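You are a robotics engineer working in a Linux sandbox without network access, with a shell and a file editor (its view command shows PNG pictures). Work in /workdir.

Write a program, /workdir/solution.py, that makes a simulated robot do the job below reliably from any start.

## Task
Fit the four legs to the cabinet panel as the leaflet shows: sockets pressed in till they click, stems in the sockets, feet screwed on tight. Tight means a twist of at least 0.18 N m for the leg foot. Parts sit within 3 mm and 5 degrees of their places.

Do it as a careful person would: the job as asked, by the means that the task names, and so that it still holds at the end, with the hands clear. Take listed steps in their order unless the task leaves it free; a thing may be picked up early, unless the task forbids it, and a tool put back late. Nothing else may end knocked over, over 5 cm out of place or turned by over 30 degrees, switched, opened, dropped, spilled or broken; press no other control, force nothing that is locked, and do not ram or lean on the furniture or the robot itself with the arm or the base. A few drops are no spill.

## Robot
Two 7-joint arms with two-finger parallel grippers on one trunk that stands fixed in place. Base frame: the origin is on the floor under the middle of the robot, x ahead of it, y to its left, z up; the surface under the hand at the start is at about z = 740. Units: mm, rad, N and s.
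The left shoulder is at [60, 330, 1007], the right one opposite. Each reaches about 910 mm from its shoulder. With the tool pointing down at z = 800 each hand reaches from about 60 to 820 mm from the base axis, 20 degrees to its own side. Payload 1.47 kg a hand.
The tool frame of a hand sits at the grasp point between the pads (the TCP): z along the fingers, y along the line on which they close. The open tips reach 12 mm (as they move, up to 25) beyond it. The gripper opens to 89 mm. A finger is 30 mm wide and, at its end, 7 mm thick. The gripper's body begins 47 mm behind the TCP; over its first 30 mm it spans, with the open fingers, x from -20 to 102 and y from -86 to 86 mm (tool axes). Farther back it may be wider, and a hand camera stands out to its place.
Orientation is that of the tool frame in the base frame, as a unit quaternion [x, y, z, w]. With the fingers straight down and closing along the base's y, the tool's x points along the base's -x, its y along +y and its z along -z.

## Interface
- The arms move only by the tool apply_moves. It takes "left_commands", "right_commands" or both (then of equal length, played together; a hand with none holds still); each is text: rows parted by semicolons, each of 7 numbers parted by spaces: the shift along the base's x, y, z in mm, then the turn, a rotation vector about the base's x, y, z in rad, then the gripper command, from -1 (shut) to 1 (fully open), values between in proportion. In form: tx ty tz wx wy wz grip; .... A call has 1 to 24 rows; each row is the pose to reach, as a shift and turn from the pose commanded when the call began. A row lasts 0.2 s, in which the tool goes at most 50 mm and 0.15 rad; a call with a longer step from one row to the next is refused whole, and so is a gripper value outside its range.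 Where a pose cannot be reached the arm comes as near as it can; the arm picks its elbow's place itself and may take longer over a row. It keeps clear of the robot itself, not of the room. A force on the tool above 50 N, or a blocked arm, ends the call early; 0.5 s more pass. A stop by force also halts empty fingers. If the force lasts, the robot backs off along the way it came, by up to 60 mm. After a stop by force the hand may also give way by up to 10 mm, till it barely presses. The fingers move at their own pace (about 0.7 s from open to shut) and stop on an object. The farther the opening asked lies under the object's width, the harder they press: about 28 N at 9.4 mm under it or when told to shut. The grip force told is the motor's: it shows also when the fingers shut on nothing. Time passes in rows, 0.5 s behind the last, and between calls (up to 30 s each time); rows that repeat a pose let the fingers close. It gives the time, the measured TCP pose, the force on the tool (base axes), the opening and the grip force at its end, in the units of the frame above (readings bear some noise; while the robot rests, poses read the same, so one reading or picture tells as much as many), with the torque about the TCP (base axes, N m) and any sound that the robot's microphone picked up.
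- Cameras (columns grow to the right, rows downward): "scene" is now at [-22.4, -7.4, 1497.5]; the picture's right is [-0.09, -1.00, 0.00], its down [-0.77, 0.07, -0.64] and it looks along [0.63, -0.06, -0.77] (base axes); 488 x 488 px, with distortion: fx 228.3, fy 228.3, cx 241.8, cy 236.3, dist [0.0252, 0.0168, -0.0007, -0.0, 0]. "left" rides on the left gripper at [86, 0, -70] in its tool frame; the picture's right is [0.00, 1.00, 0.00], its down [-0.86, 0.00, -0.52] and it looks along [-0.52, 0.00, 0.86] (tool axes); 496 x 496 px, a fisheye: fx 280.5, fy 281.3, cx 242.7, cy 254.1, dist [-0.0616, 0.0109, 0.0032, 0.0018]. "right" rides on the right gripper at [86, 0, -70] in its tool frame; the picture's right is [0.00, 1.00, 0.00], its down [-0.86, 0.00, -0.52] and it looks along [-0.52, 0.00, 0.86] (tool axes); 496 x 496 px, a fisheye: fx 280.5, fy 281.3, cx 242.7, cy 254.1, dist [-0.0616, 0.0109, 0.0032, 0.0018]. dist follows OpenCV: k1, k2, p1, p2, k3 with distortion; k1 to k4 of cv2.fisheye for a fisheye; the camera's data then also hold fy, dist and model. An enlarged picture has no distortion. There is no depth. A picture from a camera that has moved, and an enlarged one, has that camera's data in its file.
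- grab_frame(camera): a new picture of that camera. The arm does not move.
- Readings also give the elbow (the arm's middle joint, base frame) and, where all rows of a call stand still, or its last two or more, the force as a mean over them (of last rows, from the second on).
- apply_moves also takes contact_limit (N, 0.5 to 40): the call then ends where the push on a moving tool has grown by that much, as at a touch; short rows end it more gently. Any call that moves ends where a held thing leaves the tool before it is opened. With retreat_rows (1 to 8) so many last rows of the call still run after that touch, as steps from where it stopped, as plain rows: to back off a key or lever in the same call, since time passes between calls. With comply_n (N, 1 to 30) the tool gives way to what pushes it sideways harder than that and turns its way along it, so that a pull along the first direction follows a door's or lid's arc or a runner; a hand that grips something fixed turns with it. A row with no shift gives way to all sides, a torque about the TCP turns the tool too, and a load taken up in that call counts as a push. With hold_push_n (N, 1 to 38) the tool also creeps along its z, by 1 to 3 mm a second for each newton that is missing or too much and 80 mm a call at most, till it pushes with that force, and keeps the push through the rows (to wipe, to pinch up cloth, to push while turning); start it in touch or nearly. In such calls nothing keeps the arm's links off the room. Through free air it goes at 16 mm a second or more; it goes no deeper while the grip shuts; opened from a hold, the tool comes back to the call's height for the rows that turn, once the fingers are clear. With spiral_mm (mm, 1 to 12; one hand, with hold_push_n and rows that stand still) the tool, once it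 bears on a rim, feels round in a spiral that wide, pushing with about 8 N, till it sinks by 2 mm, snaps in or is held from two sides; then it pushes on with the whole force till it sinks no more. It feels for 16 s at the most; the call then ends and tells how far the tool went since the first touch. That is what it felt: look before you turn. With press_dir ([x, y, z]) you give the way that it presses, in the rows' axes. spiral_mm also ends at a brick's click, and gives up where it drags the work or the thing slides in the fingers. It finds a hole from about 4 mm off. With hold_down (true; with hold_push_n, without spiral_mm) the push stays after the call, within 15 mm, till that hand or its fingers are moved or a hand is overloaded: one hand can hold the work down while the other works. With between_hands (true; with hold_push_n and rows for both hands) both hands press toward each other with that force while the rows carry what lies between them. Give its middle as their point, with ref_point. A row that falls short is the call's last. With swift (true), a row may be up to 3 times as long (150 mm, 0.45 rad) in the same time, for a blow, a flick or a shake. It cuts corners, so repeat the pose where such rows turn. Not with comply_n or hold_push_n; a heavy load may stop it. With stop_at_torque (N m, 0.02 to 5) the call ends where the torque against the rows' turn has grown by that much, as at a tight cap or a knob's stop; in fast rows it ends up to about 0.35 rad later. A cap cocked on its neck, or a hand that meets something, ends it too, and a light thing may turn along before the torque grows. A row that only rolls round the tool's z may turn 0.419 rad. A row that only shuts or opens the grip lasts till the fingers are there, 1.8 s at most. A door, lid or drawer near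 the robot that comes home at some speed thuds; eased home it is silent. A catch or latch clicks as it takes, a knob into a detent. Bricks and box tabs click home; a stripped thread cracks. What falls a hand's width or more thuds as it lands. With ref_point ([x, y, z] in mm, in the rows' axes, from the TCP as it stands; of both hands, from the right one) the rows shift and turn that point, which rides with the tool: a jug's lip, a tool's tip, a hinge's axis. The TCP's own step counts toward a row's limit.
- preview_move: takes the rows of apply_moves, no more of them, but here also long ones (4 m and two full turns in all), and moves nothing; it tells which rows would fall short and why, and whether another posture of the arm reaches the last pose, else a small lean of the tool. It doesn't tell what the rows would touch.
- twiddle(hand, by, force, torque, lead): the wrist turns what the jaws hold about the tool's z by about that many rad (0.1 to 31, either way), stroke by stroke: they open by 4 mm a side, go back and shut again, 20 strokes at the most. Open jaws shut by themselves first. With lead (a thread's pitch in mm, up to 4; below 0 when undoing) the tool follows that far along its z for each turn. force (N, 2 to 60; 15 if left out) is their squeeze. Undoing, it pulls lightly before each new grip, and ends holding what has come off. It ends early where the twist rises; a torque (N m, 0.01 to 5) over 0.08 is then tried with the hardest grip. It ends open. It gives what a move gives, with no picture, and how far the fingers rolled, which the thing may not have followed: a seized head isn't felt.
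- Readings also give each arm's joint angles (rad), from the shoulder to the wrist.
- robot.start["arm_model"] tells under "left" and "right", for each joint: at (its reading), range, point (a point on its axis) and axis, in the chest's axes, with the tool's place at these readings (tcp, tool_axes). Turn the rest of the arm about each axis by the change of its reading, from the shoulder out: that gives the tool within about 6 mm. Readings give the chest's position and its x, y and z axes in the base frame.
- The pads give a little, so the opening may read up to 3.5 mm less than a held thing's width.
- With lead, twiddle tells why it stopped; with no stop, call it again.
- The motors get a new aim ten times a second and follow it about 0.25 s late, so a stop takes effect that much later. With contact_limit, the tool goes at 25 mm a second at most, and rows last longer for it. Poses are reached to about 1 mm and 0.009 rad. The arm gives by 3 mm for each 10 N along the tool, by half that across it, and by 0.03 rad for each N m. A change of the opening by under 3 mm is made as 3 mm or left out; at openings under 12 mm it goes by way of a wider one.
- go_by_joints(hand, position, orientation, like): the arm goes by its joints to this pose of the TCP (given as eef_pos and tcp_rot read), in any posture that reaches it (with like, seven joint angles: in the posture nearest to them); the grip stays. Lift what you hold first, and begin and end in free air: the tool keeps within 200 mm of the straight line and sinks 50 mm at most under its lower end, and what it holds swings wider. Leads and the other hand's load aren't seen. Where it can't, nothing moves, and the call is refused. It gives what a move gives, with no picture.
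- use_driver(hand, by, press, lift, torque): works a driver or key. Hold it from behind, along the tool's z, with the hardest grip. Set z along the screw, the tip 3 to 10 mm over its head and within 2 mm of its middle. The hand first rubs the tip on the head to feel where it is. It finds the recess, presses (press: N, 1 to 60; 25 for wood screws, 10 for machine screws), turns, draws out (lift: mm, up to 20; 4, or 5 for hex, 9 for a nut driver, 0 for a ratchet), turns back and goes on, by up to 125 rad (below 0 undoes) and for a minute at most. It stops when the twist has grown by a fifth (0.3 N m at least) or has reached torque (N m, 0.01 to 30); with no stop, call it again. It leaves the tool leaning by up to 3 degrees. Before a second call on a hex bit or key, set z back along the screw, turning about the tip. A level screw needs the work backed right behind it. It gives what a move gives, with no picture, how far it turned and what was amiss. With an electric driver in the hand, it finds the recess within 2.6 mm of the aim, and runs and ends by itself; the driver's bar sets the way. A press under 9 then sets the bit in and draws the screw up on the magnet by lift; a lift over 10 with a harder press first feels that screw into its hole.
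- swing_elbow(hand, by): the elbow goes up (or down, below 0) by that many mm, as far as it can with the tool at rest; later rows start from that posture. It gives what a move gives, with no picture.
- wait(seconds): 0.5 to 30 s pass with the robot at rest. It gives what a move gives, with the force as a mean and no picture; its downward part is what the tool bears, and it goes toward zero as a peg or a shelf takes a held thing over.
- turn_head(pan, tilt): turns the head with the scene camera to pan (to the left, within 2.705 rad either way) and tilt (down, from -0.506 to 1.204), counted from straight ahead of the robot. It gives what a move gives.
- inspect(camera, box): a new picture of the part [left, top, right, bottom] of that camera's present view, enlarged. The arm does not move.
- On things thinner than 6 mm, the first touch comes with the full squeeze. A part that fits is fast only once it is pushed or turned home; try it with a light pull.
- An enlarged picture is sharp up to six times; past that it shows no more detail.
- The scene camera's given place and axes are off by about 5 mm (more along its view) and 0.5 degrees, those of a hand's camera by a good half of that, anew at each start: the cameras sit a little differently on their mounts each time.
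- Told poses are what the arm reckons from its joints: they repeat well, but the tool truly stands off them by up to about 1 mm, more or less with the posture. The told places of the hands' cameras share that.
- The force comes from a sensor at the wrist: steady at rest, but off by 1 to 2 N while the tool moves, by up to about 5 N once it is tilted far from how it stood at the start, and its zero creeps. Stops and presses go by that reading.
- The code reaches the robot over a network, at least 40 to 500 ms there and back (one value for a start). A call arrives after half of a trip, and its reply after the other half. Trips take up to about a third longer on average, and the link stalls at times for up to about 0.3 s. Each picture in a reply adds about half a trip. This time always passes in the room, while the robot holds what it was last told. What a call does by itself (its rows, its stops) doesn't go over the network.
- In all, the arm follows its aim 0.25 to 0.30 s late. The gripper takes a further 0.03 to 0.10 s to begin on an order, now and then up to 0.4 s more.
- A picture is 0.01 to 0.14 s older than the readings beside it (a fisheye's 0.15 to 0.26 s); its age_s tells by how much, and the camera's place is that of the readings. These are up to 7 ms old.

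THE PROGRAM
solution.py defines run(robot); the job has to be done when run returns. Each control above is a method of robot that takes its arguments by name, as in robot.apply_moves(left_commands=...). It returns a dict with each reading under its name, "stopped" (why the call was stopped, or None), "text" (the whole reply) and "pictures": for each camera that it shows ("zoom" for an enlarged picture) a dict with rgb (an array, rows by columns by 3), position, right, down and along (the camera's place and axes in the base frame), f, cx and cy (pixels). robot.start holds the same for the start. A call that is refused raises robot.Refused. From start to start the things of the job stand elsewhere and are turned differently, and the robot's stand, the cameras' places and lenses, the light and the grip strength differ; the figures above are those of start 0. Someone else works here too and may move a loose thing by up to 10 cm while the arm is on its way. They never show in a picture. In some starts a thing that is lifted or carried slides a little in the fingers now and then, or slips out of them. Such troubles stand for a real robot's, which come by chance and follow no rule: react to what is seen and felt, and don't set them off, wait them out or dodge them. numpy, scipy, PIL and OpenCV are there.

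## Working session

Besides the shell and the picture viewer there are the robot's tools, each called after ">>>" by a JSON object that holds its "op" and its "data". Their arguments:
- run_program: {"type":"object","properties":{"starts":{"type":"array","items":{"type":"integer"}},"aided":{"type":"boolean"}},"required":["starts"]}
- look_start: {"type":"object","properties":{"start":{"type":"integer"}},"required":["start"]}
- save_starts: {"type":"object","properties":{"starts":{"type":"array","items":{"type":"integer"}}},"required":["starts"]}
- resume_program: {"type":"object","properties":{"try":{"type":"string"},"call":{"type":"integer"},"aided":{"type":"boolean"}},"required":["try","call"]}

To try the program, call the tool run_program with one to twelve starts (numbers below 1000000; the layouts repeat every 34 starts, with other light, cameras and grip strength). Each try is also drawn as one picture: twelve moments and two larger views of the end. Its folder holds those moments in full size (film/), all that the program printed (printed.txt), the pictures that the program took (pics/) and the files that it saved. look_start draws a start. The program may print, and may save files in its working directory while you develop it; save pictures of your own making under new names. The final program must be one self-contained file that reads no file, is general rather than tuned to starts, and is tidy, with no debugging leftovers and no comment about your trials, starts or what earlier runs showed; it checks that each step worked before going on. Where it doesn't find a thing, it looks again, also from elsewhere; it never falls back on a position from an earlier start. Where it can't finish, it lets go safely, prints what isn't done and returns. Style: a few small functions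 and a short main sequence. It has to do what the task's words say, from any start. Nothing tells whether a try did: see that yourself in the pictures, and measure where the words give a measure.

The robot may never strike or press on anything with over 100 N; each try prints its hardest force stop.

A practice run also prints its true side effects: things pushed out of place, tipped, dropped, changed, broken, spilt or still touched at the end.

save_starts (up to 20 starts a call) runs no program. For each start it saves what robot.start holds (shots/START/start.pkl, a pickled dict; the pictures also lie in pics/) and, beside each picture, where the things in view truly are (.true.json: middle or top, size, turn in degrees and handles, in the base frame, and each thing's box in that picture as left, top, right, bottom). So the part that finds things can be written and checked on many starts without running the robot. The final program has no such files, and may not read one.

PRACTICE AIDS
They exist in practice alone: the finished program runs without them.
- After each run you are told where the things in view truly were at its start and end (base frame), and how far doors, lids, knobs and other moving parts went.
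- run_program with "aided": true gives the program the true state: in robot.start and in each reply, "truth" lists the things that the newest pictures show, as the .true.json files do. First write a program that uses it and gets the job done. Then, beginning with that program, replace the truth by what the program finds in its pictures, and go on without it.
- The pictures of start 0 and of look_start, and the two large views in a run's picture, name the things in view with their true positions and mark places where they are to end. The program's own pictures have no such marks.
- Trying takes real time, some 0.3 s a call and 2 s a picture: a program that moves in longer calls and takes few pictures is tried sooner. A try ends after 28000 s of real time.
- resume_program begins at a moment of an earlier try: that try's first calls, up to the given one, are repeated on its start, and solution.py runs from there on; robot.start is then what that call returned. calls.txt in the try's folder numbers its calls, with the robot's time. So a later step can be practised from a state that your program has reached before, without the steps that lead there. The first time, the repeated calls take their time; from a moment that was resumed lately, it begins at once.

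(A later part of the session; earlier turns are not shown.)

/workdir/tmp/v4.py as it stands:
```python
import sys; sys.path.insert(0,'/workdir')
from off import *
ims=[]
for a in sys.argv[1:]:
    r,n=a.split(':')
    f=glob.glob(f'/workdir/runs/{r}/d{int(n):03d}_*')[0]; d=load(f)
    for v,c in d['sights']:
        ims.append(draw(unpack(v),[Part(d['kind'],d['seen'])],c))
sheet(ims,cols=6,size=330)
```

```bash
cd /workdir && grep -n '^\[\(9[0-9]\|8[89]\) ' runs/022_start6/log.txt | cut -c1-215; grep '^\[3[0-9][0-9] ' runs/022_start7/log.txt | grep 'DROP\|EXAMINE 38\|SURVEY' | cut -c1-200; grep -h EXAMINE runs/022*/log.txt | grep 'score [12][0-9][0-9][0-9] ' | grep 'share \(0.[89]\|1\)' | cut -c1-170; python3 tmp/v4.py 022_start5:32 022_start5:33 022_start6:50 022_start6:51 022_start7:34 022_start7:38 022_start6:8 022_start6:9 022_start7:47
```

```text
14:[89 168s] EXAMINE 5 socket [657.5 -64.1 787.3] moved [ 6.7  0.3 -0.2] tilt 0.2 share 0.92 score 12853 err [-0.5 -0.1  0.3] true tilt 0
15:[89 168s] MOVE right socket [657.5 -64.1 787.3] fit
16:[93 189s]    loose 6 socket [657.6 -64.3 787.3] moved [ 0.  -0.1 -0. ] tilt 0.0 share 1.00 score 22.0 err [-0.4 -0.3  0.3] true tilt 0
17:[93 189s]    grip lean 0 slope -0 pitch 0 roll 0.4 gap 42/64 slack 69 tips at [ 0. -0. 18.]
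18:[95 194s]   . play 7 {'contact_limit': 8} r [658.3, -62.8, 825.2] ypr [-179.3    0.7   -0.1] roll 0.41 F [-0.7, 0.4, 0.7] M [-0.05, -0.09, 0.0] gap 63.6 0.6 ['stopped in row 7 (right hand): the force on the tool 
19:[95 194s] TROUBLE the right hand was stopped: stopped in row 7 (right hand): the force on the tool changed by as much as was asked; the commanded pose now lies on the row's line, as far along as the tool got
[383 830s] EXAMINE 38 stem [ 691.8 -196.9  837.2] moved [ 2.4 -6.8 12.2] tilt 8.9 share 1.00 score 4007 err [-0.2  0.1  0.2] true tilt 9
[650 1212s] EXAMINE 72 foot [560.7 -35.8 755.4] moved [-0.2  0.6  0.4] tilt 1.1 share 0.92 score 2352 err [0.7 1.2 0.4] true tilt 0
[735 1384s] EXAMINE 79 foot [615.8 531.  761.6] moved [ 0.4  0.5 -2.8] tilt 69.2 share 0.98 score 2067 err [ 0.8 -1.  -0.4] true tilt 69
[634 1280s] EXAMINE 69 foot [ 618.3 -239.1  754.9] moved [-0.8 -0.8 -0.1] tilt 178.2 share 0.95 score 2873 err [ 1.3 -0.1 -0.1] true tilt 180
[703 1415s] EXAMINE 75 foot [ 623.8 -238.   762. ] moved [ 5.5 -8.2 -4.8] tilt 65.3 share 1.00 score 2142 err [0.8 0.  0. ] true tilt 65
[305 616s] EXAMINE 33 stem [ 689.9 -190.1  824.7] moved [ 0.5  0.  -0.3] tilt 0.5 share 0.98 score 1996 err [-0.1 -0.1 -0.3] true tilt 0
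[660 1268s] EXAMINE 70 foot [ 612.8 -239.9  761.6] moved [ -3.8 -10.   -5.9] tilt 65.0 share 0.98 score 2840 err [-0.2  0.1 -0.4] true tilt 65
[512 986s] EXAMINE 57 foot [ 605.2 -155.2  755.5] moved [-0.7  0.1  0.5] tilt 1.4 share 0.90 score 1835 err [ 0.2 -0.2  0.5] true tilt 0
[544 1036s] EXAMINE 60 foot [ 509.5 -139.1  755.4] moved [-0.7 -0.   0.4] tilt 1.0 share 0.94 score 2591 err [-0.5 -0.1  0.4] true tilt 0
[280 531s] EXAMINE 27 stem [689.5 -89.4 825.3] moved [-0.5  0.3  0.3] tilt 0.5 share 0.86 score 1384 err [-0.5  0.6  0.3] true tilt 0
[727 1571s] EXAMINE 81 foot [ 609.5 -551.4  761.8] moved [-3.5 -0.9 -1.7] tilt 69.1 share 0.93 score 1895 err [-0.5  0.6 -0.2] true tilt 69
[829 1805s] EXAMINE 90 foot [ 615.2 -475.6  762.1] moved [ 1.7 -5.7 -4. ] tilt 69.2 share 0.94 score 2010 err [-0.8  0.4  0.1] true tilt 69
```

View /workdir/tmp/m.png

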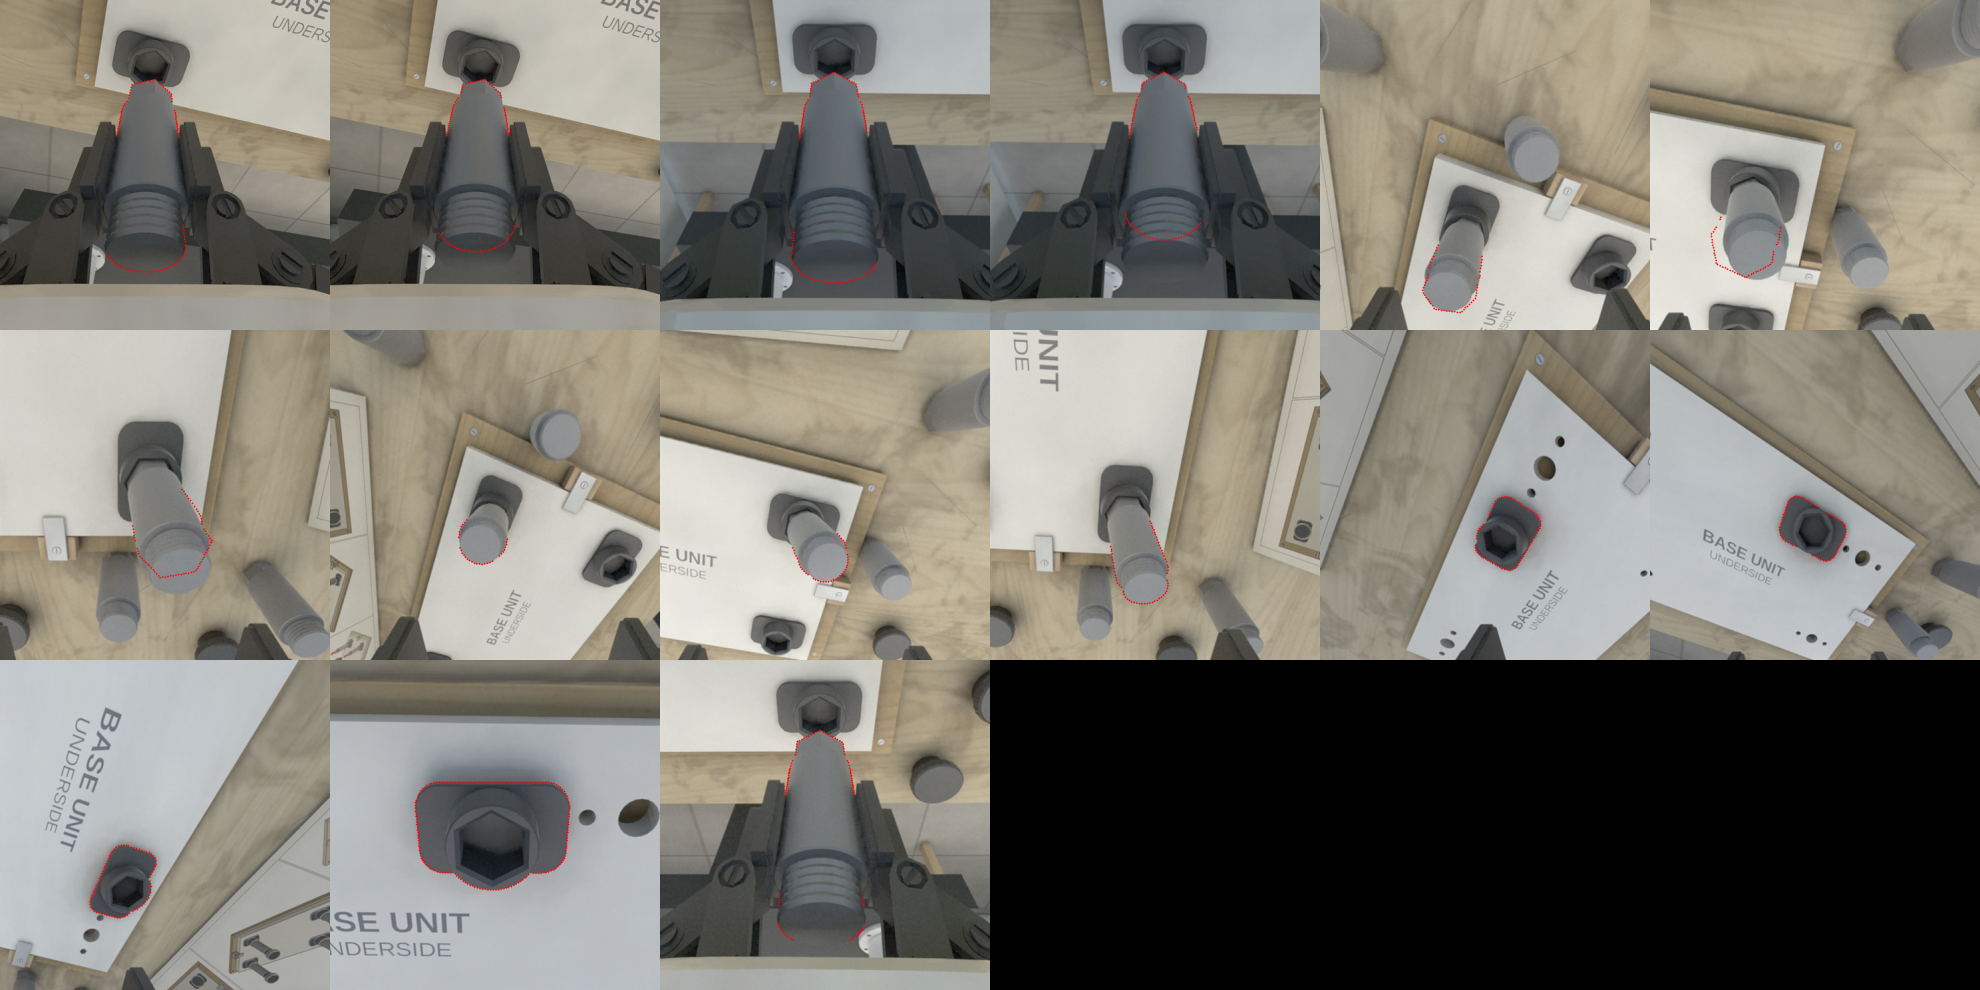

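```bash
cd /workdir && wc -l *.py && cat a_geo.py
```

```text
   155 a_geo.py
   406 b_vis.py
    18 body.py
   177 c_hand.py
     2 cal0.py
   193 core.py
   578 d_job.py
     6 dat.py
    23 dbg.py
   132 det.py
    21 dev.py
    13 helpers.py
    11 lay.py
    55 lib0.py
    11 mont.py
    23 off.py
  1391 solution.py
    28 t1.py
    12 t2.py
    21 t3.py
    35 t4.py
    32 t5.py
    48 t6.py
    11 t7.py
    29 t8.py
   106 vis.py
    74 z_dev.py
  3611 total
"""Fits four legs (socket, stem, screwed foot) to the cabinet panel. Units: mm, rad, N."""
from collections import namedtuple
from dataclasses import dataclass, field
from itertools import combinations, permutations, product

import cv2
import numpy as np
from scipy.optimize import least_squares
from scipy.spatial.distance import cdist
from scipy.spatial.transform import Rotation

TABLE = 740.0
PANEL = TABLE + 30.0
UP = np.array([0.0, 0.0, 1.0])


class Trouble(Exception):
    """A step did not work."""


# ---------------------------------------------------------------- geometry

def turn(vector):
    return Rotation.from_rotvec(vector).as_matrix()


def about_z(angle):
    return turn(UP * angle)


def wrap(angle, period=2 * np.pi):
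    return (angle + period / 2) % period - period / 2


def heading(vector):
    return np.arctan2(vector[1], vector[0])


def frame(position=(0, 0, 0), rotation=np.eye(3)):
    pose = np.eye(4)
    pose[:3, :3], pose[:3, 3] = rotation, position
    return pose


def place(pose, points):
    return np.asarray(points, float) @ pose[:3, :3].T + pose[:3, 3]


def local(pose, points):
    return (np.asarray(points, float) - pose[:3, 3]) @ pose[:3, :3]


def raised(pose, by):
    return frame(UP * by) @ pose


def tool_axes(yaw, pitch=0.0):
    """Fingers down and closing level; pitch swings the fingertips toward the camera's side."""
    return about_z(yaw) @ turn([0, pitch, 0]) @ np.diag([-1.0, 1.0, -1.0])


def box(low, high):
    return np.array(list(product(*zip(low, high))), float)


def bounds(points, margin=0.0):
    return box(points.min(0) - margin, points.max(0) + margin)


def distance_to(corners, points):
    """How far points lie outside a box."""
    over = np.abs(points - corners.mean(0)) - np.ptp(corners, axis=0) / 2
    return np.linalg.norm(np.maximum(over, 0), axis=-1) + np.minimum(over.max(-1), 0)


def ring(radius, count=40, phase=0.0):
    angles = phase + np.arange(count) * 2 * np.pi / count
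    return radius * np.c_[np.cos(angles), np.sin(angles)]


def prism(outline, *levels):
    return np.vstack([np.c_[outline, np.full(len(outline), z)] for z in levels])


def rounded(half_x, half_y, radius):
    corner = ring(radius, 32, np.pi / 32)
    return corner + np.sign(corner) * [half_x - radius, half_y - radius]


def filled(body):
    """Points in and on an upright prism."""
    low, high = body[:, 2].min(), body[:, 2].max()
    outline = body[body[:, 2] == low, :2]
    closed = np.vstack([outline, outline[:1]])
    along = np.r_[0, np.cumsum(np.linalg.norm(np.diff(closed, axis=0), axis=1))]
    rim = np.transpose([np.interp(np.arange(0, along[-1], 5), along, each) for each in closed.T])
    return prism(np.vstack([rim, rim[::2] / 2]), *np.linspace(low, high, int((high - low) / 8) + 2))


# ---------------------------------------------------------------- the things of the job

# In the panel's frame: origin in the middle of its upper face, y along its length.
CORNERS = np.array([[x, y, 0.0] for x in (75, -75) for y in (140, -140)])
HOLES = np.array([corner + [0, y, 0] for corner in CORNERS for y in (0, -26, 26)])
SLAB = box([-120, -190, -18], [120, 190, 0])
FIXTURE = [SLAB, box([-140, -215, -30], [140, 215, -18]), box([-15, 170, -18], [15, 220, 8]), box([-15, -220, -18], [15, -170, 8])]
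FIXTURE_EDGES = np.vstack([np.linspace(a, b, 70) for solid in FIXTURE for a, b in combinations(solid[1::2], 2)])
BENCH = box([-212, -615, -30], [440, 615, -30])

# In each thing's own frame, origin at its base: convex bodies for its outline, and points to keep clear of.
SHAPES = {
    "socket": [np.vstack([prism(rounded(36, 23, 12), 11, 14.5), prism(rounded(35.5, 22.5, 11.5), 15)]),
               np.vstack([prism(ring(21), 15, 34.4), prism(ring(20.4), 35)]), prism(ring(9), 0, 11),
               prism(ring(3.5, 12) + [26, 0], 1, 11), prism(ring(3.5, 12) - [26, 0], 1, 11)],
    "stem": [prism(ring(16.15, 6, np.pi / 6), 0, 20.7), prism(ring(17), 20.7, 84.4),
             np.vstack([prism(ring(13.75), 84.4, 98.5), prism(ring(12.3), 100)])],
    "foot": [prism(ring(18.2), 0, 18.7), np.vstack([prism(ring(26.2), 18.7, 27.7), prism(ring(24.2), 30)])],
    "leaflet": [box([-210, -1, 0], [210, 1, 297])],
}
END_FACES = {"socket": [prism(ring(18.85, 6, np.pi / 6), 35)], "foot": [prism(ring(14.5), 0)],
             "stem": [prism(ring(12.3), 100), prism(ring(16.15, 6, np.pi / 6), 0)]}
CLOUDS = {kind: np.vstack([filled(body) for body in shape]) for kind, shape in SHAPES.items()}
CLOUDS["leaflet"] = prism(np.linspace([-210, 0], [210, 0], 36), *range(0, 298, 11))
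HEIGHT = {kind: np.vstack(shape)[:, 2].max() for kind, shape in SHAPES.items()}
SYMMETRY = {"socket": np.pi, "stem": np.pi / 3, "foot": 1e-6}
SEAT = {"socket": -10, "stem": 5, "foot": 90}  # height of a fitted part's base over the panel, in the leaflet's order
DEPTH = {"socket": 10, "stem": 20, "foot": 15}  # how far a part goes in


class Part:
    def __init__(self, kind, pose):
        self.kind, self.pose = kind, pose

    @classmethod
    def about(cls, kind, middle, axes):
        return cls(kind, frame(middle - axes[:, 2] * HEIGHT[kind] / 2, axes))

    @property
    def bodies(self):
        return [place(self.pose, body) for body in SHAPES[self.kind]]

    @property
    def points(self):
        return place(self.pose, CLOUDS[self.kind])

    @property
    def middle(self):
        return place(self.pose, UP * HEIGHT[self.kind] / 2)

    @property
    def upright(self):
        return self.pose[2, 2] > 0.995

    def straightened(self):
        return Part.about(self.kind, self.middle, about_z(heading(self.pose[:3, 0])))
```

```bash
cd /workdir && cat b_vis.py
```

```text
# ---------------------------------------------------------------- cameras

class View:
    """A pinhole picture with the pose of its camera."""

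    def __init__(self, image, pose, focus, centre):
        self.image, self.pose, self.focus, self.centre = image, pose, focus, np.array(centre)

    def pixels(self, points):
        points = local(self.pose, points)
        return self.centre + self.focus * points[..., :2] / np.maximum(points[..., 2:], 1.0)

    def on_level(self, pixels, z):
        flat = (np.asarray(pixels, float) - self.centre) / self.focus
        ray = flat @ self.pose[:3, :2].T + self.pose[:3, 2]
        return self.pose[:3, 3] + ray * (z - self.pose[2, 3]) / np.minimum(ray[..., 2:], -1e-3)

    def inset(self, pixels):
        """How far pixels lie inside the picture's border."""
        return np.minimum(pixels, np.array(self.image.shape[1::-1]) - 1 - pixels).min(-1)

    def sample(self, pixels):
        pixels = pixels.astype(np.float32)
        return cv2.remap(self.image, pixels[..., 0], pixels[..., 1], cv2.INTER_LINEAR)

    def grid(self):
        return np.dstack(np.indices(self.image.shape[:2])[::-1])

    def from_above(self, middle, half, step):
        """The same picture as if the camera looked straight down at a rectangle round middle."""
        eye = self.pose[:3, 3]
        size = (2 * np.array(half) / step).astype(int)
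        centre = (size - 1) / 2 + (middle[:2] - eye[:2]) / step
        axes = np.array([[0.0, -1, 0], [-1, 0, 0], [0, 0, -1]])
        flat = View(np.zeros(size), frame(eye, axes), (eye[2] - middle[2]) / step, centre[::-1])
        flat.image = self.sample(self.pixels(flat.on_level(flat.grid(), middle[2])))
        return flat


def camera_pose(picture):
    axes = np.array([picture["right"], picture["down"], picture["along"]]).T
    return frame(picture["position"], Rotation.from_matrix(axes).as_matrix())


class Camera:
    def __init__(self, robot, name):
        self.robot, self.name, self.lens = robot, name, robot.start["pictures"][name]
        self.mount_error = np.eye(4)

    def raw_pixels(self, pose, points):
        """Where points show in the camera's own, distorted picture."""
        points, k = local(pose, points), self.lens["dist"]
        across = np.hypot(points[:, 0], points[:, 1]) + 1e-9
        angle = np.arctan2(across, points[:, 2])
        if self.lens["model"] == "fisheye":
            radius = angle * np.polyval([k[3], k[2], k[1], k[0], 1], angle ** 2)
        else:
            radius = np.tan(np.minimum(angle, 1.0))
            radius = radius * np.polyval([k[1], k[0], 1], radius ** 2)
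        return [self.lens["cx"], self.lens["cy"]] + self.lens["f"] * points[:, :2] * (radius / across)[:, None]

    def picture(self, pose, points):
        """An enlarged picture that holds the points."""
        size = len(self.lens["rgb"])
        pixels = np.clip(self.raw_pixels(pose @ self.mount_error, points), 0, size - 1)
        middle, half = (pixels.max(0) + pixels.min(0)) / 2, max(np.ptp(pixels, axis=0).max() / 2, size / 12)
        corners = [int(edge) for edge in np.clip(np.r_[middle - half, middle + half], 0, size - 1)]
        shot = self.robot.inspect(camera=self.name, box=corners)["pictures"]["zoom"]
        return View(shot["rgb"].astype(np.float32), camera_pose(shot) @ self.mount_error, shot["f"], [shot["cx"], shot["cy"]])


# ---------------------------------------------------------------- the panel's holes

def holes_in(view, middle, half, step):
    """Centres and radii (x, y, r) of the round dark spots on the panel's level."""
    flat = view.from_above(middle, half, step)
    grey = cv2.GaussianBlur(flat.image.mean(2), (0, 0), 0.7)
    white = cv2.morphologyEx(grey, cv2.MORPH_CLOSE, np.ones((2 * int(14 / step) + 1,) * 2, np.uint8))
    dark = (grey < 0.74 * white) & (white > 0.75 * np.percentile(white, 95))
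    found = []
    for contour in cv2.findContours(dark.astype(np.uint8), cv2.RETR_LIST, cv2.CHAIN_APPROX_NONE)[0]:
        if len(contour) * step > 15:
            points = flat.on_level(contour[:, 0], PANEL)[:, :2]
            x, y, _ = np.linalg.lstsq(np.c_[2 * points, np.ones(len(points))], (points ** 2).sum(1), rcond=None)[0]
            radii = np.hypot(*(points - [x, y]).T)
            if radii.std() < 0.1 + 0.45 * step + 0.02 * radii.mean() and 3 < radii.mean() < 12:
                found.append([x, y, radii.mean()])
    return np.array(found).reshape(-1, 3)


def panel_from(spots):
    """The panel's pose, if enough of the spots lie as its holes do."""
    best, most = None, 6
    for (a, b), (c, d) in product(permutations(spots[spots[:, 2] > 7, :2], 2), combinations(CORNERS, 2)):
        axes = about_z(heading(b - a) - heading(d - c))
        pose = frame([*(a + b) / 2, PANEL] - axes @ (c + d) / 2, axes)
        count = (cdist(place(pose, HOLES)[:, :2], spots[:, :2]).min(1) < 9).sum()
        if count > most and axes[0, 0] > 0:
            best, most = pose, count
    return best


def match_holes(spots, panel):
    """The spots that are holes of the panel, on its level, and those holes' numbers."""
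    holes = place(panel, HOLES)[:, :2]
    shifts = [spot - hole for spot in spots[spots[:, 2] > 7, :2] for hole in holes[::3] if np.hypot(*(spot - hole)) < 40]
    if not shifts:
        return np.zeros((0, 3)), np.zeros(0, int)
    apart = cdist(spots[:, :2] - np.median(shifts, axis=0), holes)
    near = apart.min(1) < 7
    return np.c_[spots[near, :2], np.full(near.sum(), PANEL)], apart.argmin(1)[near]


def calibrate(camera, views, panel, leeway, step):
    """Finds how a camera sits off its told pose from the panel's holes; returns the panel's pose, refined within leeway."""
    sightings = [(view, *match_holes(holes_in(view, panel[:3, 3], (150, 220), step), panel)) for view in views]
    if sum(len(numbers) for _, _, numbers in sightings) < 3 + 3 * len(views):
        raise Trouble(f"the {camera.name} camera sees too few of the panel's holes")

    def poses(values):
        return frame(values[:3], turn(values[3:6])), panel @ frame([*values[6:8], 0], about_z(values[8]))

    def misses(values):
        error, moved = poses(values)
        apart = [View(None, view.pose @ error, view.focus, view.centre).on_level(view.pixels(spots), PANEL) - place(moved, HOLES[numbers])
                 for view, spots, numbers in sightings]
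        return np.r_[np.vstack(apart).ravel() / step, values / [8, 8, 8, 0.012, 0.012, 0.012, leeway, leeway, leeway / 300]]

    fit = least_squares(misses, np.zeros(9), loss="soft_l1", x_scale="jac")
    log("calibrate", camera.name, [len(n) for _, _, n in sightings], fit.x[:3], np.degrees(fit.x[3:6]), poses(fit.x)[1][:3, 3], "rms %.2f" % (step * fit.fun[:-9].std()))  # DEV
    error, moved = poses(fit.x)
    camera.mount_error = camera.mount_error @ error
    return moved


# ---------------------------------------------------------------- fitting an outline

@dataclass(order=True)
class Find:
    """A part as pictures show it: how much speaks for it, and the share of its outline on edges."""
    score: float
    share: float
    part: Part = field(compare=False)


def hull_of(view, points):
    """The points that outline a convex body in a picture, and their pixels."""
    pixels = view.pixels(points)
    order = cv2.convexHull(pixels.astype(np.float32), clockwise=False, returnPoints=False)[:, 0]
    return points[order], pixels[order]


def outward(corners):
    """The normals and lengths of a polygon's sides."""
    along = np.roll(corners, -1, 0) - corners
    length = np.linalg.norm(along, axis=1) + 1e-9
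    return np.c_[along[:, 1], -along[:, 0]] / length[:, None], length


def within(corners, pixels, margin):
    normals = outward(corners)[0]
    return (pixels @ normals.T - (corners * normals).sum(1)).max(1) < margin


def silhouette(view, bodies, covers, spacing=4.0):
    """Points along the visible outline of convex bodies, and their outward normals in the picture."""
    hulls = [hull_of(view, body) for body in [*bodies, *covers]]
    found = []
    for points, corners in hulls[:len(bodies)]:
        normals, length = outward(corners)
        ends = np.cumsum(length)
        at = np.arange(spacing / 2, ends[-1], spacing)
        edge = np.searchsorted(ends, at)
        back = ((ends[edge] - at) / length[edge])[:, None]
        samples = points[edge] * back + np.roll(points, -1, 0)[edge] * (1 - back)
        pixels = view.pixels(samples)
        hidden = [within(other, pixels, 1.5) for _, other in hulls if other is not corners]
        found.append(np.c_[samples, normals[edge]][~np.any([view.inset(pixels) < 4, *hidden], axis=0)])
    return np.hsplit(np.vstack(found), [3])


def edges_near(view, pixels, normals, reach):
    """How far along each normal the likeliest edge lies (pixels), and its contrast."""
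    steps = np.arange(-np.ceil(reach) - 2, np.ceil(reach) + 2.1, 0.5)
    sideways = normals[:, None, ::-1] * [1, -1]
    line = pixels[:, None] + normals[:, None] * steps[:, None]
    colour = sum(view.sample(line + sideways * k) for k in (-1.5, 0, 1.5)) / 3 + 20
    slope, between = colour[:, 4:] - colour[:, :-4], colour[:, 2:-2]
    tint = slope - slope.mean(2, keepdims=True) * between / between.mean(2, keepdims=True)
    contrast = np.hypot(slope.mean(2), 2.5 * np.linalg.norm(tint, axis=2)) / np.median(between.mean(2), axis=1, keepdims=True)
    steps = steps[2:-2]
    peak = (contrast[:, 1:-1] >= contrast[:, :-2]) & (contrast[:, 1:-1] > contrast[:, 2:])
    best = (contrast[:, 1:-1] * peak * np.exp(-(steps[1:-1] / reach) ** 2)).argmax(1) + 1
    before, top, after = (contrast[np.arange(len(best)), best + k] for k in (-1, 0, 1))
    return steps[best] + np.clip(0.25 * (before - after) / np.minimum(before + after - 2 * top, -1e-6), -0.25, 0.25), top


def outline_misses(view, covers, part, axes, window):
    """For each point of an outline: its way to an edge, that edge's contrast, and how the six moves of the part shift it."""
    points, normals = silhouette(view, part.bodies, covers)
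    if len(points) < 12:
        return np.zeros((12, 8))
    pixels = view.pixels(points)
    moves = [*axes.T, *(np.cross(axis, points - part.middle) for axis in axes.T)]
    slopes = [((view.pixels(points + 0.01 * move) - pixels) * normals).sum(1) * 100 for move in moves]
    return np.transpose([*edges_near(view, pixels, normals, window), *slopes])


def fit_outline(sights, part, freedom, reach=5.0, axes=np.eye(3)):
    """Moves a part onto the edges in pictures, each given with the bodies that cover some of it.

    Freedom is its leeway along the axes (mm) and about them (rad). Returns the moved part and the share of its outline on edges."""
    freedom, total = np.array(freedom) + 1e-6, np.zeros(6)
    scale = np.mean([view.focus / max(local(view.pose, part.middle)[2], 50) for view, _ in sights])
    for window in np.geomspace(reach * scale, 2.5, 9):
        rows = np.vstack([outline_misses(view, covers, part, axes, window) for view, covers in sights])
        miss, contrast, slopes, step = rows[:, 0], rows[:, 1], rows[:, 2:], np.zeros(6)
        for spread in (window / 2, window / 4, window / 4, window / 4):
            weight = np.minimum(contrast / 0.2, 1) / (1 + ((miss - slopes @ step) / spread) ** 2) ** 2 / spread ** 2 / 4
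            step = np.linalg.solve(slopes.T * weight @ slopes + np.diag(freedom ** -2), slopes.T * weight @ miss - total / freedom ** 2)
        total += step
        part = Part(part.kind, frame(part.middle + axes @ step[:3], turn(axes @ step[3:])) @ frame(-part.middle) @ part.pose)
    return part, np.mean((np.abs(miss - slopes @ step) < 0.7 + 0.2 * scale) & (contrast > 0.06))


def ends_show(sights, part):
    """How well the pictures bear out the rims of a part's ends that face the camera, from -0.3 to 0.7."""
    found = []
    for (view, covers), face in product(sights, END_FACES[part.kind]):
        rim = place(part.pose, face)
        facing, sight = rim.mean(0) - part.middle, view.pose[:3, 3] - rim.mean(0)
        points, normals = silhouette(view, [rim], covers)
        if facing @ sight > 0.25 * np.linalg.norm(facing) * np.linalg.norm(sight) and len(points):
            miss, contrast = edges_near(view, view.pixels(points), normals, 3)
            found += list((np.abs(miss) < 1.5) & (contrast > 0.06))
    return np.mean(found) - 0.3 if found else 0


def best_fit(sights, guesses, freedom, reach, axes=np.eye(3)):
    """The best of the fits that begin at the guesses and, for a stem, at each turn of its hexagon."""
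    def rated(part, share):
        length = sum(len(silhouette(view, part.bodies, covers)[0]) for view, covers in sights)
        return Find(length ** 0.5 * share ** 2 * (1 + ends_show(sights, part)), share, part)

    best = max(rated(*fit_outline(sights, guess, freedom, reach, axes)) for guess in guesses)
    turned = [Part("stem", best.part.pose @ frame(rotation=about_z(angle))) for angle in (0.26, 0.52, 0.79) if best.part.kind == "stem"]
    return max([best] + [rated(*fit_outline(sights, other, freedom, 2, axes)) for other in turned], key=lambda find: find.share)


# ---------------------------------------------------------------- finding the loose parts

STEP = 1.25  # mm a pixel in a plan of the bench
TIPS = {"socket": [(0, 0), (180, 0), (38, 0), (96, 0), (127, 90)], "stem": [(0, 0), (90, 0), (180, 0)], "foot": [(0, 0), (180, 0), (67, 0), (90, 0)]}
LEVEL = [10, 10, 0, 0, 0, 0.2]  # the leeway of a part that stands on something level
ANYHOW = [10, 10, 10, 0.2, 0.2, 0.2]


def ways_to_rest(kind):
    """Groups of like orientations in which a part can rest: tipped over one of its sides, then turned about the vertical."""
    for tip, side in TIPS[kind]:
        tipped = turn([np.radians(tip), 0, 0]) @ about_z(np.radians(side))
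        for first in (0, 180) if tip % 180 else (0,):
            yield [about_z(np.radians(first + yaw)) @ tipped for yaw in (range(0, 180, 15) if tip % 180 or kind == "socket" else [0])]


def beyond_panel(panel, point):
    """How far outside the panel's edge a point lies."""
    return (np.abs(local(panel, point)[:2]) - SLAB[-1, :2]).max()


def level_at(panel, point):
    return PANEL if beyond_panel(panel, point) < 0 else TABLE


def covers_of(view, point, panel, others):
    """The bodies that may hide some of a part at a point, or merge with it."""
    behind = beyond_panel(panel, point) > 0 and (point - view.pose[:3, 3])[:2] @ (point - panel[:3, 3])[:2] > 0
    return [body for other in others if np.linalg.norm(other.middle - point) < 260 for body in other.bodies[:3]] + [place(panel, SLAB)] * int(behind)


def paint(view, bodies, grow=0):
    mask = np.zeros(view.image.shape[:2], np.uint8)
    for body in bodies:
        cv2.fillConvexPoly(mask, np.round(hull_of(view, body)[1] * 16).astype(np.int32), 1, shift=4)
    return cv2.dilate(mask, np.ones((2 * grow + 1,) * 2, np.uint8)) > 0


def mosaic(views, panel):
    """Pictures from one place joined into a plan of the bench, in which wood is grey of level 100."""
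    bench = place(panel, BENCH)
    total, weights = 0.0, 1e-6
    for view in views:
        plan = view.from_above(bench.mean(0), np.ptp(bench, axis=0)[:2] / 2 + 15, STEP)
        weight = np.maximum(view.inset(view.pixels(plan.on_level(plan.grid(), TABLE))), 0)[..., None]
        colours = plan.image[(weight[..., 0] > 0) & paint(plan, [bench])] + 4
        tint = colours[:, 2] / colours[:, 0]
        wood = np.median(colours[tint < 1.15 * np.percentile(tint, 20)], axis=0)
        total, weights = total + weight * (plan.image + 4) * 100 / wood, weights + weight
    plan.image = np.where(weights > 1e-3, total / weights, 100).astype(np.float32)
    return plan


def not_wood(plan):
    """Where a plan is off the wood's colour, and its brightness."""
    colour = cv2.GaussianBlur(plan.image, (0, 0), 0.8)
    light = colour.mean(2)
    return (colour[..., 2] > 1.14 * colour[..., 0]) | (light < 42), light


def plastic_in(plan, panel, leaflet, known=()):
    """How much each pixel speaks for a further part; before the panel and the leaflet, a part is the darker."""
    foreign, light = not_wood(plan)
    pale = [paint(plan, [place(panel, SLAB)], 2), paint(plan, leaflet.bodies, 2)]
    white = cv2.morphologyEx(light, cv2.MORPH_CLOSE, np.ones((75, 75), np.uint8))
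    plastic = foreign & (light < np.select(pale, [0.68 * white, 0.85 * white], 135))
    evidence = np.where(cv2.morphologyEx(plastic.astype(np.uint8), cv2.MORPH_OPEN, np.ones((5, 5), np.uint8)), 1, np.select(pale, [-1, -0.3], -2))
    return np.float32(evidence * (paint(plan, [place(panel, BENCH)]) & ~paint(plan, [body for part in known for body in part.bodies], 2)))


def resting(kind, axes, pixel, view, panel):
    """A part with these axes at rest on the bench or the panel, with its middle at a pixel."""
    middle = axes[:, 2] * HEIGHT[kind] / 2
    rise = middle[2] - (np.vstack(SHAPES[kind]) @ axes[2]).min()
    level = level_at(panel, view.on_level(pixel, PANEL + rise))
    return Part(kind, frame(view.on_level(pixel, level + rise) - middle, axes))


def best_match(plan, panel, evidence, spot, kind, orientations):
    """The resting part that covers a spot and most of the evidence round it, and that evidence."""
    half, matches = int(max(HEIGHT[kind], 60) / STEP), []
    window = View(np.zeros((2 * half + 1,) * 2), plan.pose, plan.focus, plan.centre - spot + half)
    around = cv2.getRectSubPix(np.float32(evidence), (4 * half + 1,) * 2, tuple(map(float, spot)))
    for axes in orientations:
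        stencil = paint(window, resting(kind, axes, spot, plan, panel).bodies).astype(np.float32)
        _, gain, _, at = cv2.minMaxLoc(cv2.matchTemplate(around, stencil, cv2.TM_CCORR) * stencil[::-1, ::-1])
        matches.append((resting(kind, axes, spot + at - half, plan, panel), gain))
    return max(matches, key=lambda match: match[1])


def find_leaflet(plan, panel):
    foreign, light = not_wood(plan)
    evidence = np.where(foreign, light > 75, -1) * (paint(plan, [place(panel, BENCH)]) & ~paint(plan, [place(panel, SLAB)]))
    leaning = [about_z(np.radians(yaw)) @ turn([np.radians(25), 0, 0]) for yaw in range(60, 121, 4)]
    leaflet = best_match(plan, panel, evidence, plan.pixels(place(panel, [300, 0, 100])), "leaflet", leaning)[0]
    return fit_outline([(plan, [])], leaflet, LEVEL, 10)[0]


def guesses_at(plan, panel, evidence, spot, kinds):
    """The resting parts that could be the plastic at a spot."""
    matches = [best_match(plan, panel, evidence, spot, kind, group) for kind in kinds for group in ways_to_rest(kind)]
    return [guess for guess, gain in matches if gain > max([250] + [0.6 * other for _, other in matches])]


def missing_kinds(known):
    return [kind for kind in SEAT if sum(part.kind == kind for part in known) < len(CORNERS)]


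def find_parts(plan, panel, leaflet, known, least_share):
    """Explains the plastic in a plan, from the camera outward, by parts of the missing kinds; the most distinct come first."""
    evidence, grid, found = plastic_in(plan, panel, leaflet, known), plan.grid(), []
    untried = (cv2.blur(1.0 * (evidence > 0), (13, 13)) > 0.9) & ~paint(plan, leaflet.bodies)
    while untried.any():
        spot = grid[untried][np.linalg.norm(grid[untried] - plan.centre, axis=1).argmin()]
        untried[untried] = np.linalg.norm(grid[untried] - spot, axis=1) > 15 / STEP
        others = known + [each.part for each in found]
        fits = [fit_outline([(plan, covers_of(plan, guess.middle, panel, others))], guess, LEVEL)
                for guess in guesses_at(plan, panel, evidence, spot, missing_kinds(known))]
        best = max((Find(evidence[paint(plan, part.bodies)].sum() * share ** 2 * (1.25 if part.upright else 1), share, part)
                    for part, share in fits if share > least_share), default=None)
        if best and best.score > 700 * least_share ** 2:
            found.append(best)
            evidence[paint(plan, best.part.bodies)] = 0
            untried &= ~paint(plan, best.part.bodies, 4)
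    return sorted(found, reverse=True)


def likely_poses(plans, kind, middle):
    """Poses near a point in which a part covers most of the evidence in plans from several sides, the best three of each tilt."""
    plans = [plan.from_above(middle, (151, 151), 2.0) for plan in plans]
    spots = np.mgrid[-60:61:3, -60:61:3, TABLE + 12:TABLE + 150:4].reshape(3, -1).T + middle * [1, 1, 0]
    pixels = [tuple(plan.pixels(spots).round().astype(int).clip(0, 150).T[::-1]) for plan in plans]
    likely = []
    for tilt in (0, 20, 40, 65, 90, 115, 140, 160, 180):
        matches = []
        for yaw, spin in product(range(0, 360, 15), (0, 45, 90, 135) if kind == "socket" and tilt % 180 else (0,)):
            axes = Rotation.from_euler("ZXZ", [yaw, tilt, spin], degrees=True).as_matrix()
            stencils = [paint(plan, Part.about(kind, middle, axes).bodies)[35:-35, 35:-35].astype(np.float32) for plan in plans]
            gains = sum(cv2.filter2D(plan.image, -1, stencil)[at] for plan, stencil, at in zip(plans, stencils, pixels))
            matches.append((gains.max(), Part.about(kind, spots[gains.argmax()], axes)))
        likely += sorted(matches, key=lambda match: -match[0])[:3]
    return [part for _, part in sorted(likely, key=lambda match: -match[0])]


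def pose_from(sights, plans, kind, middle, guesses):
    """The pose of a part near a point that best explains the edges and the evidence of several views."""
    def rated(part, share):
        gain = sum(plan.image[paint(plan, part.bodies)].sum() for plan in plans)
        return Find(max(gain, 1) * share ** 2 * (1 + ends_show(sights, part)), share, part)

    guesses = guesses + likely_poses(plans, kind, likely_poses(plans, kind, middle)[0].middle)
    best = max(rated(*fit_outline(sights, guess, ANYHOW, 6)) for guess in guesses).part
    middles = best.middle + np.outer((0, -8, 8), best.pose[:3, 2])
    ends = [best_fit(sights, [Part.about(kind, each, best.pose[:3, :3] * flip) for each in middles], ANYHOW, 4) for flip in (1, [1, -1, -1])]
    return max(rated(end.part, end.share) for end in ends)
```

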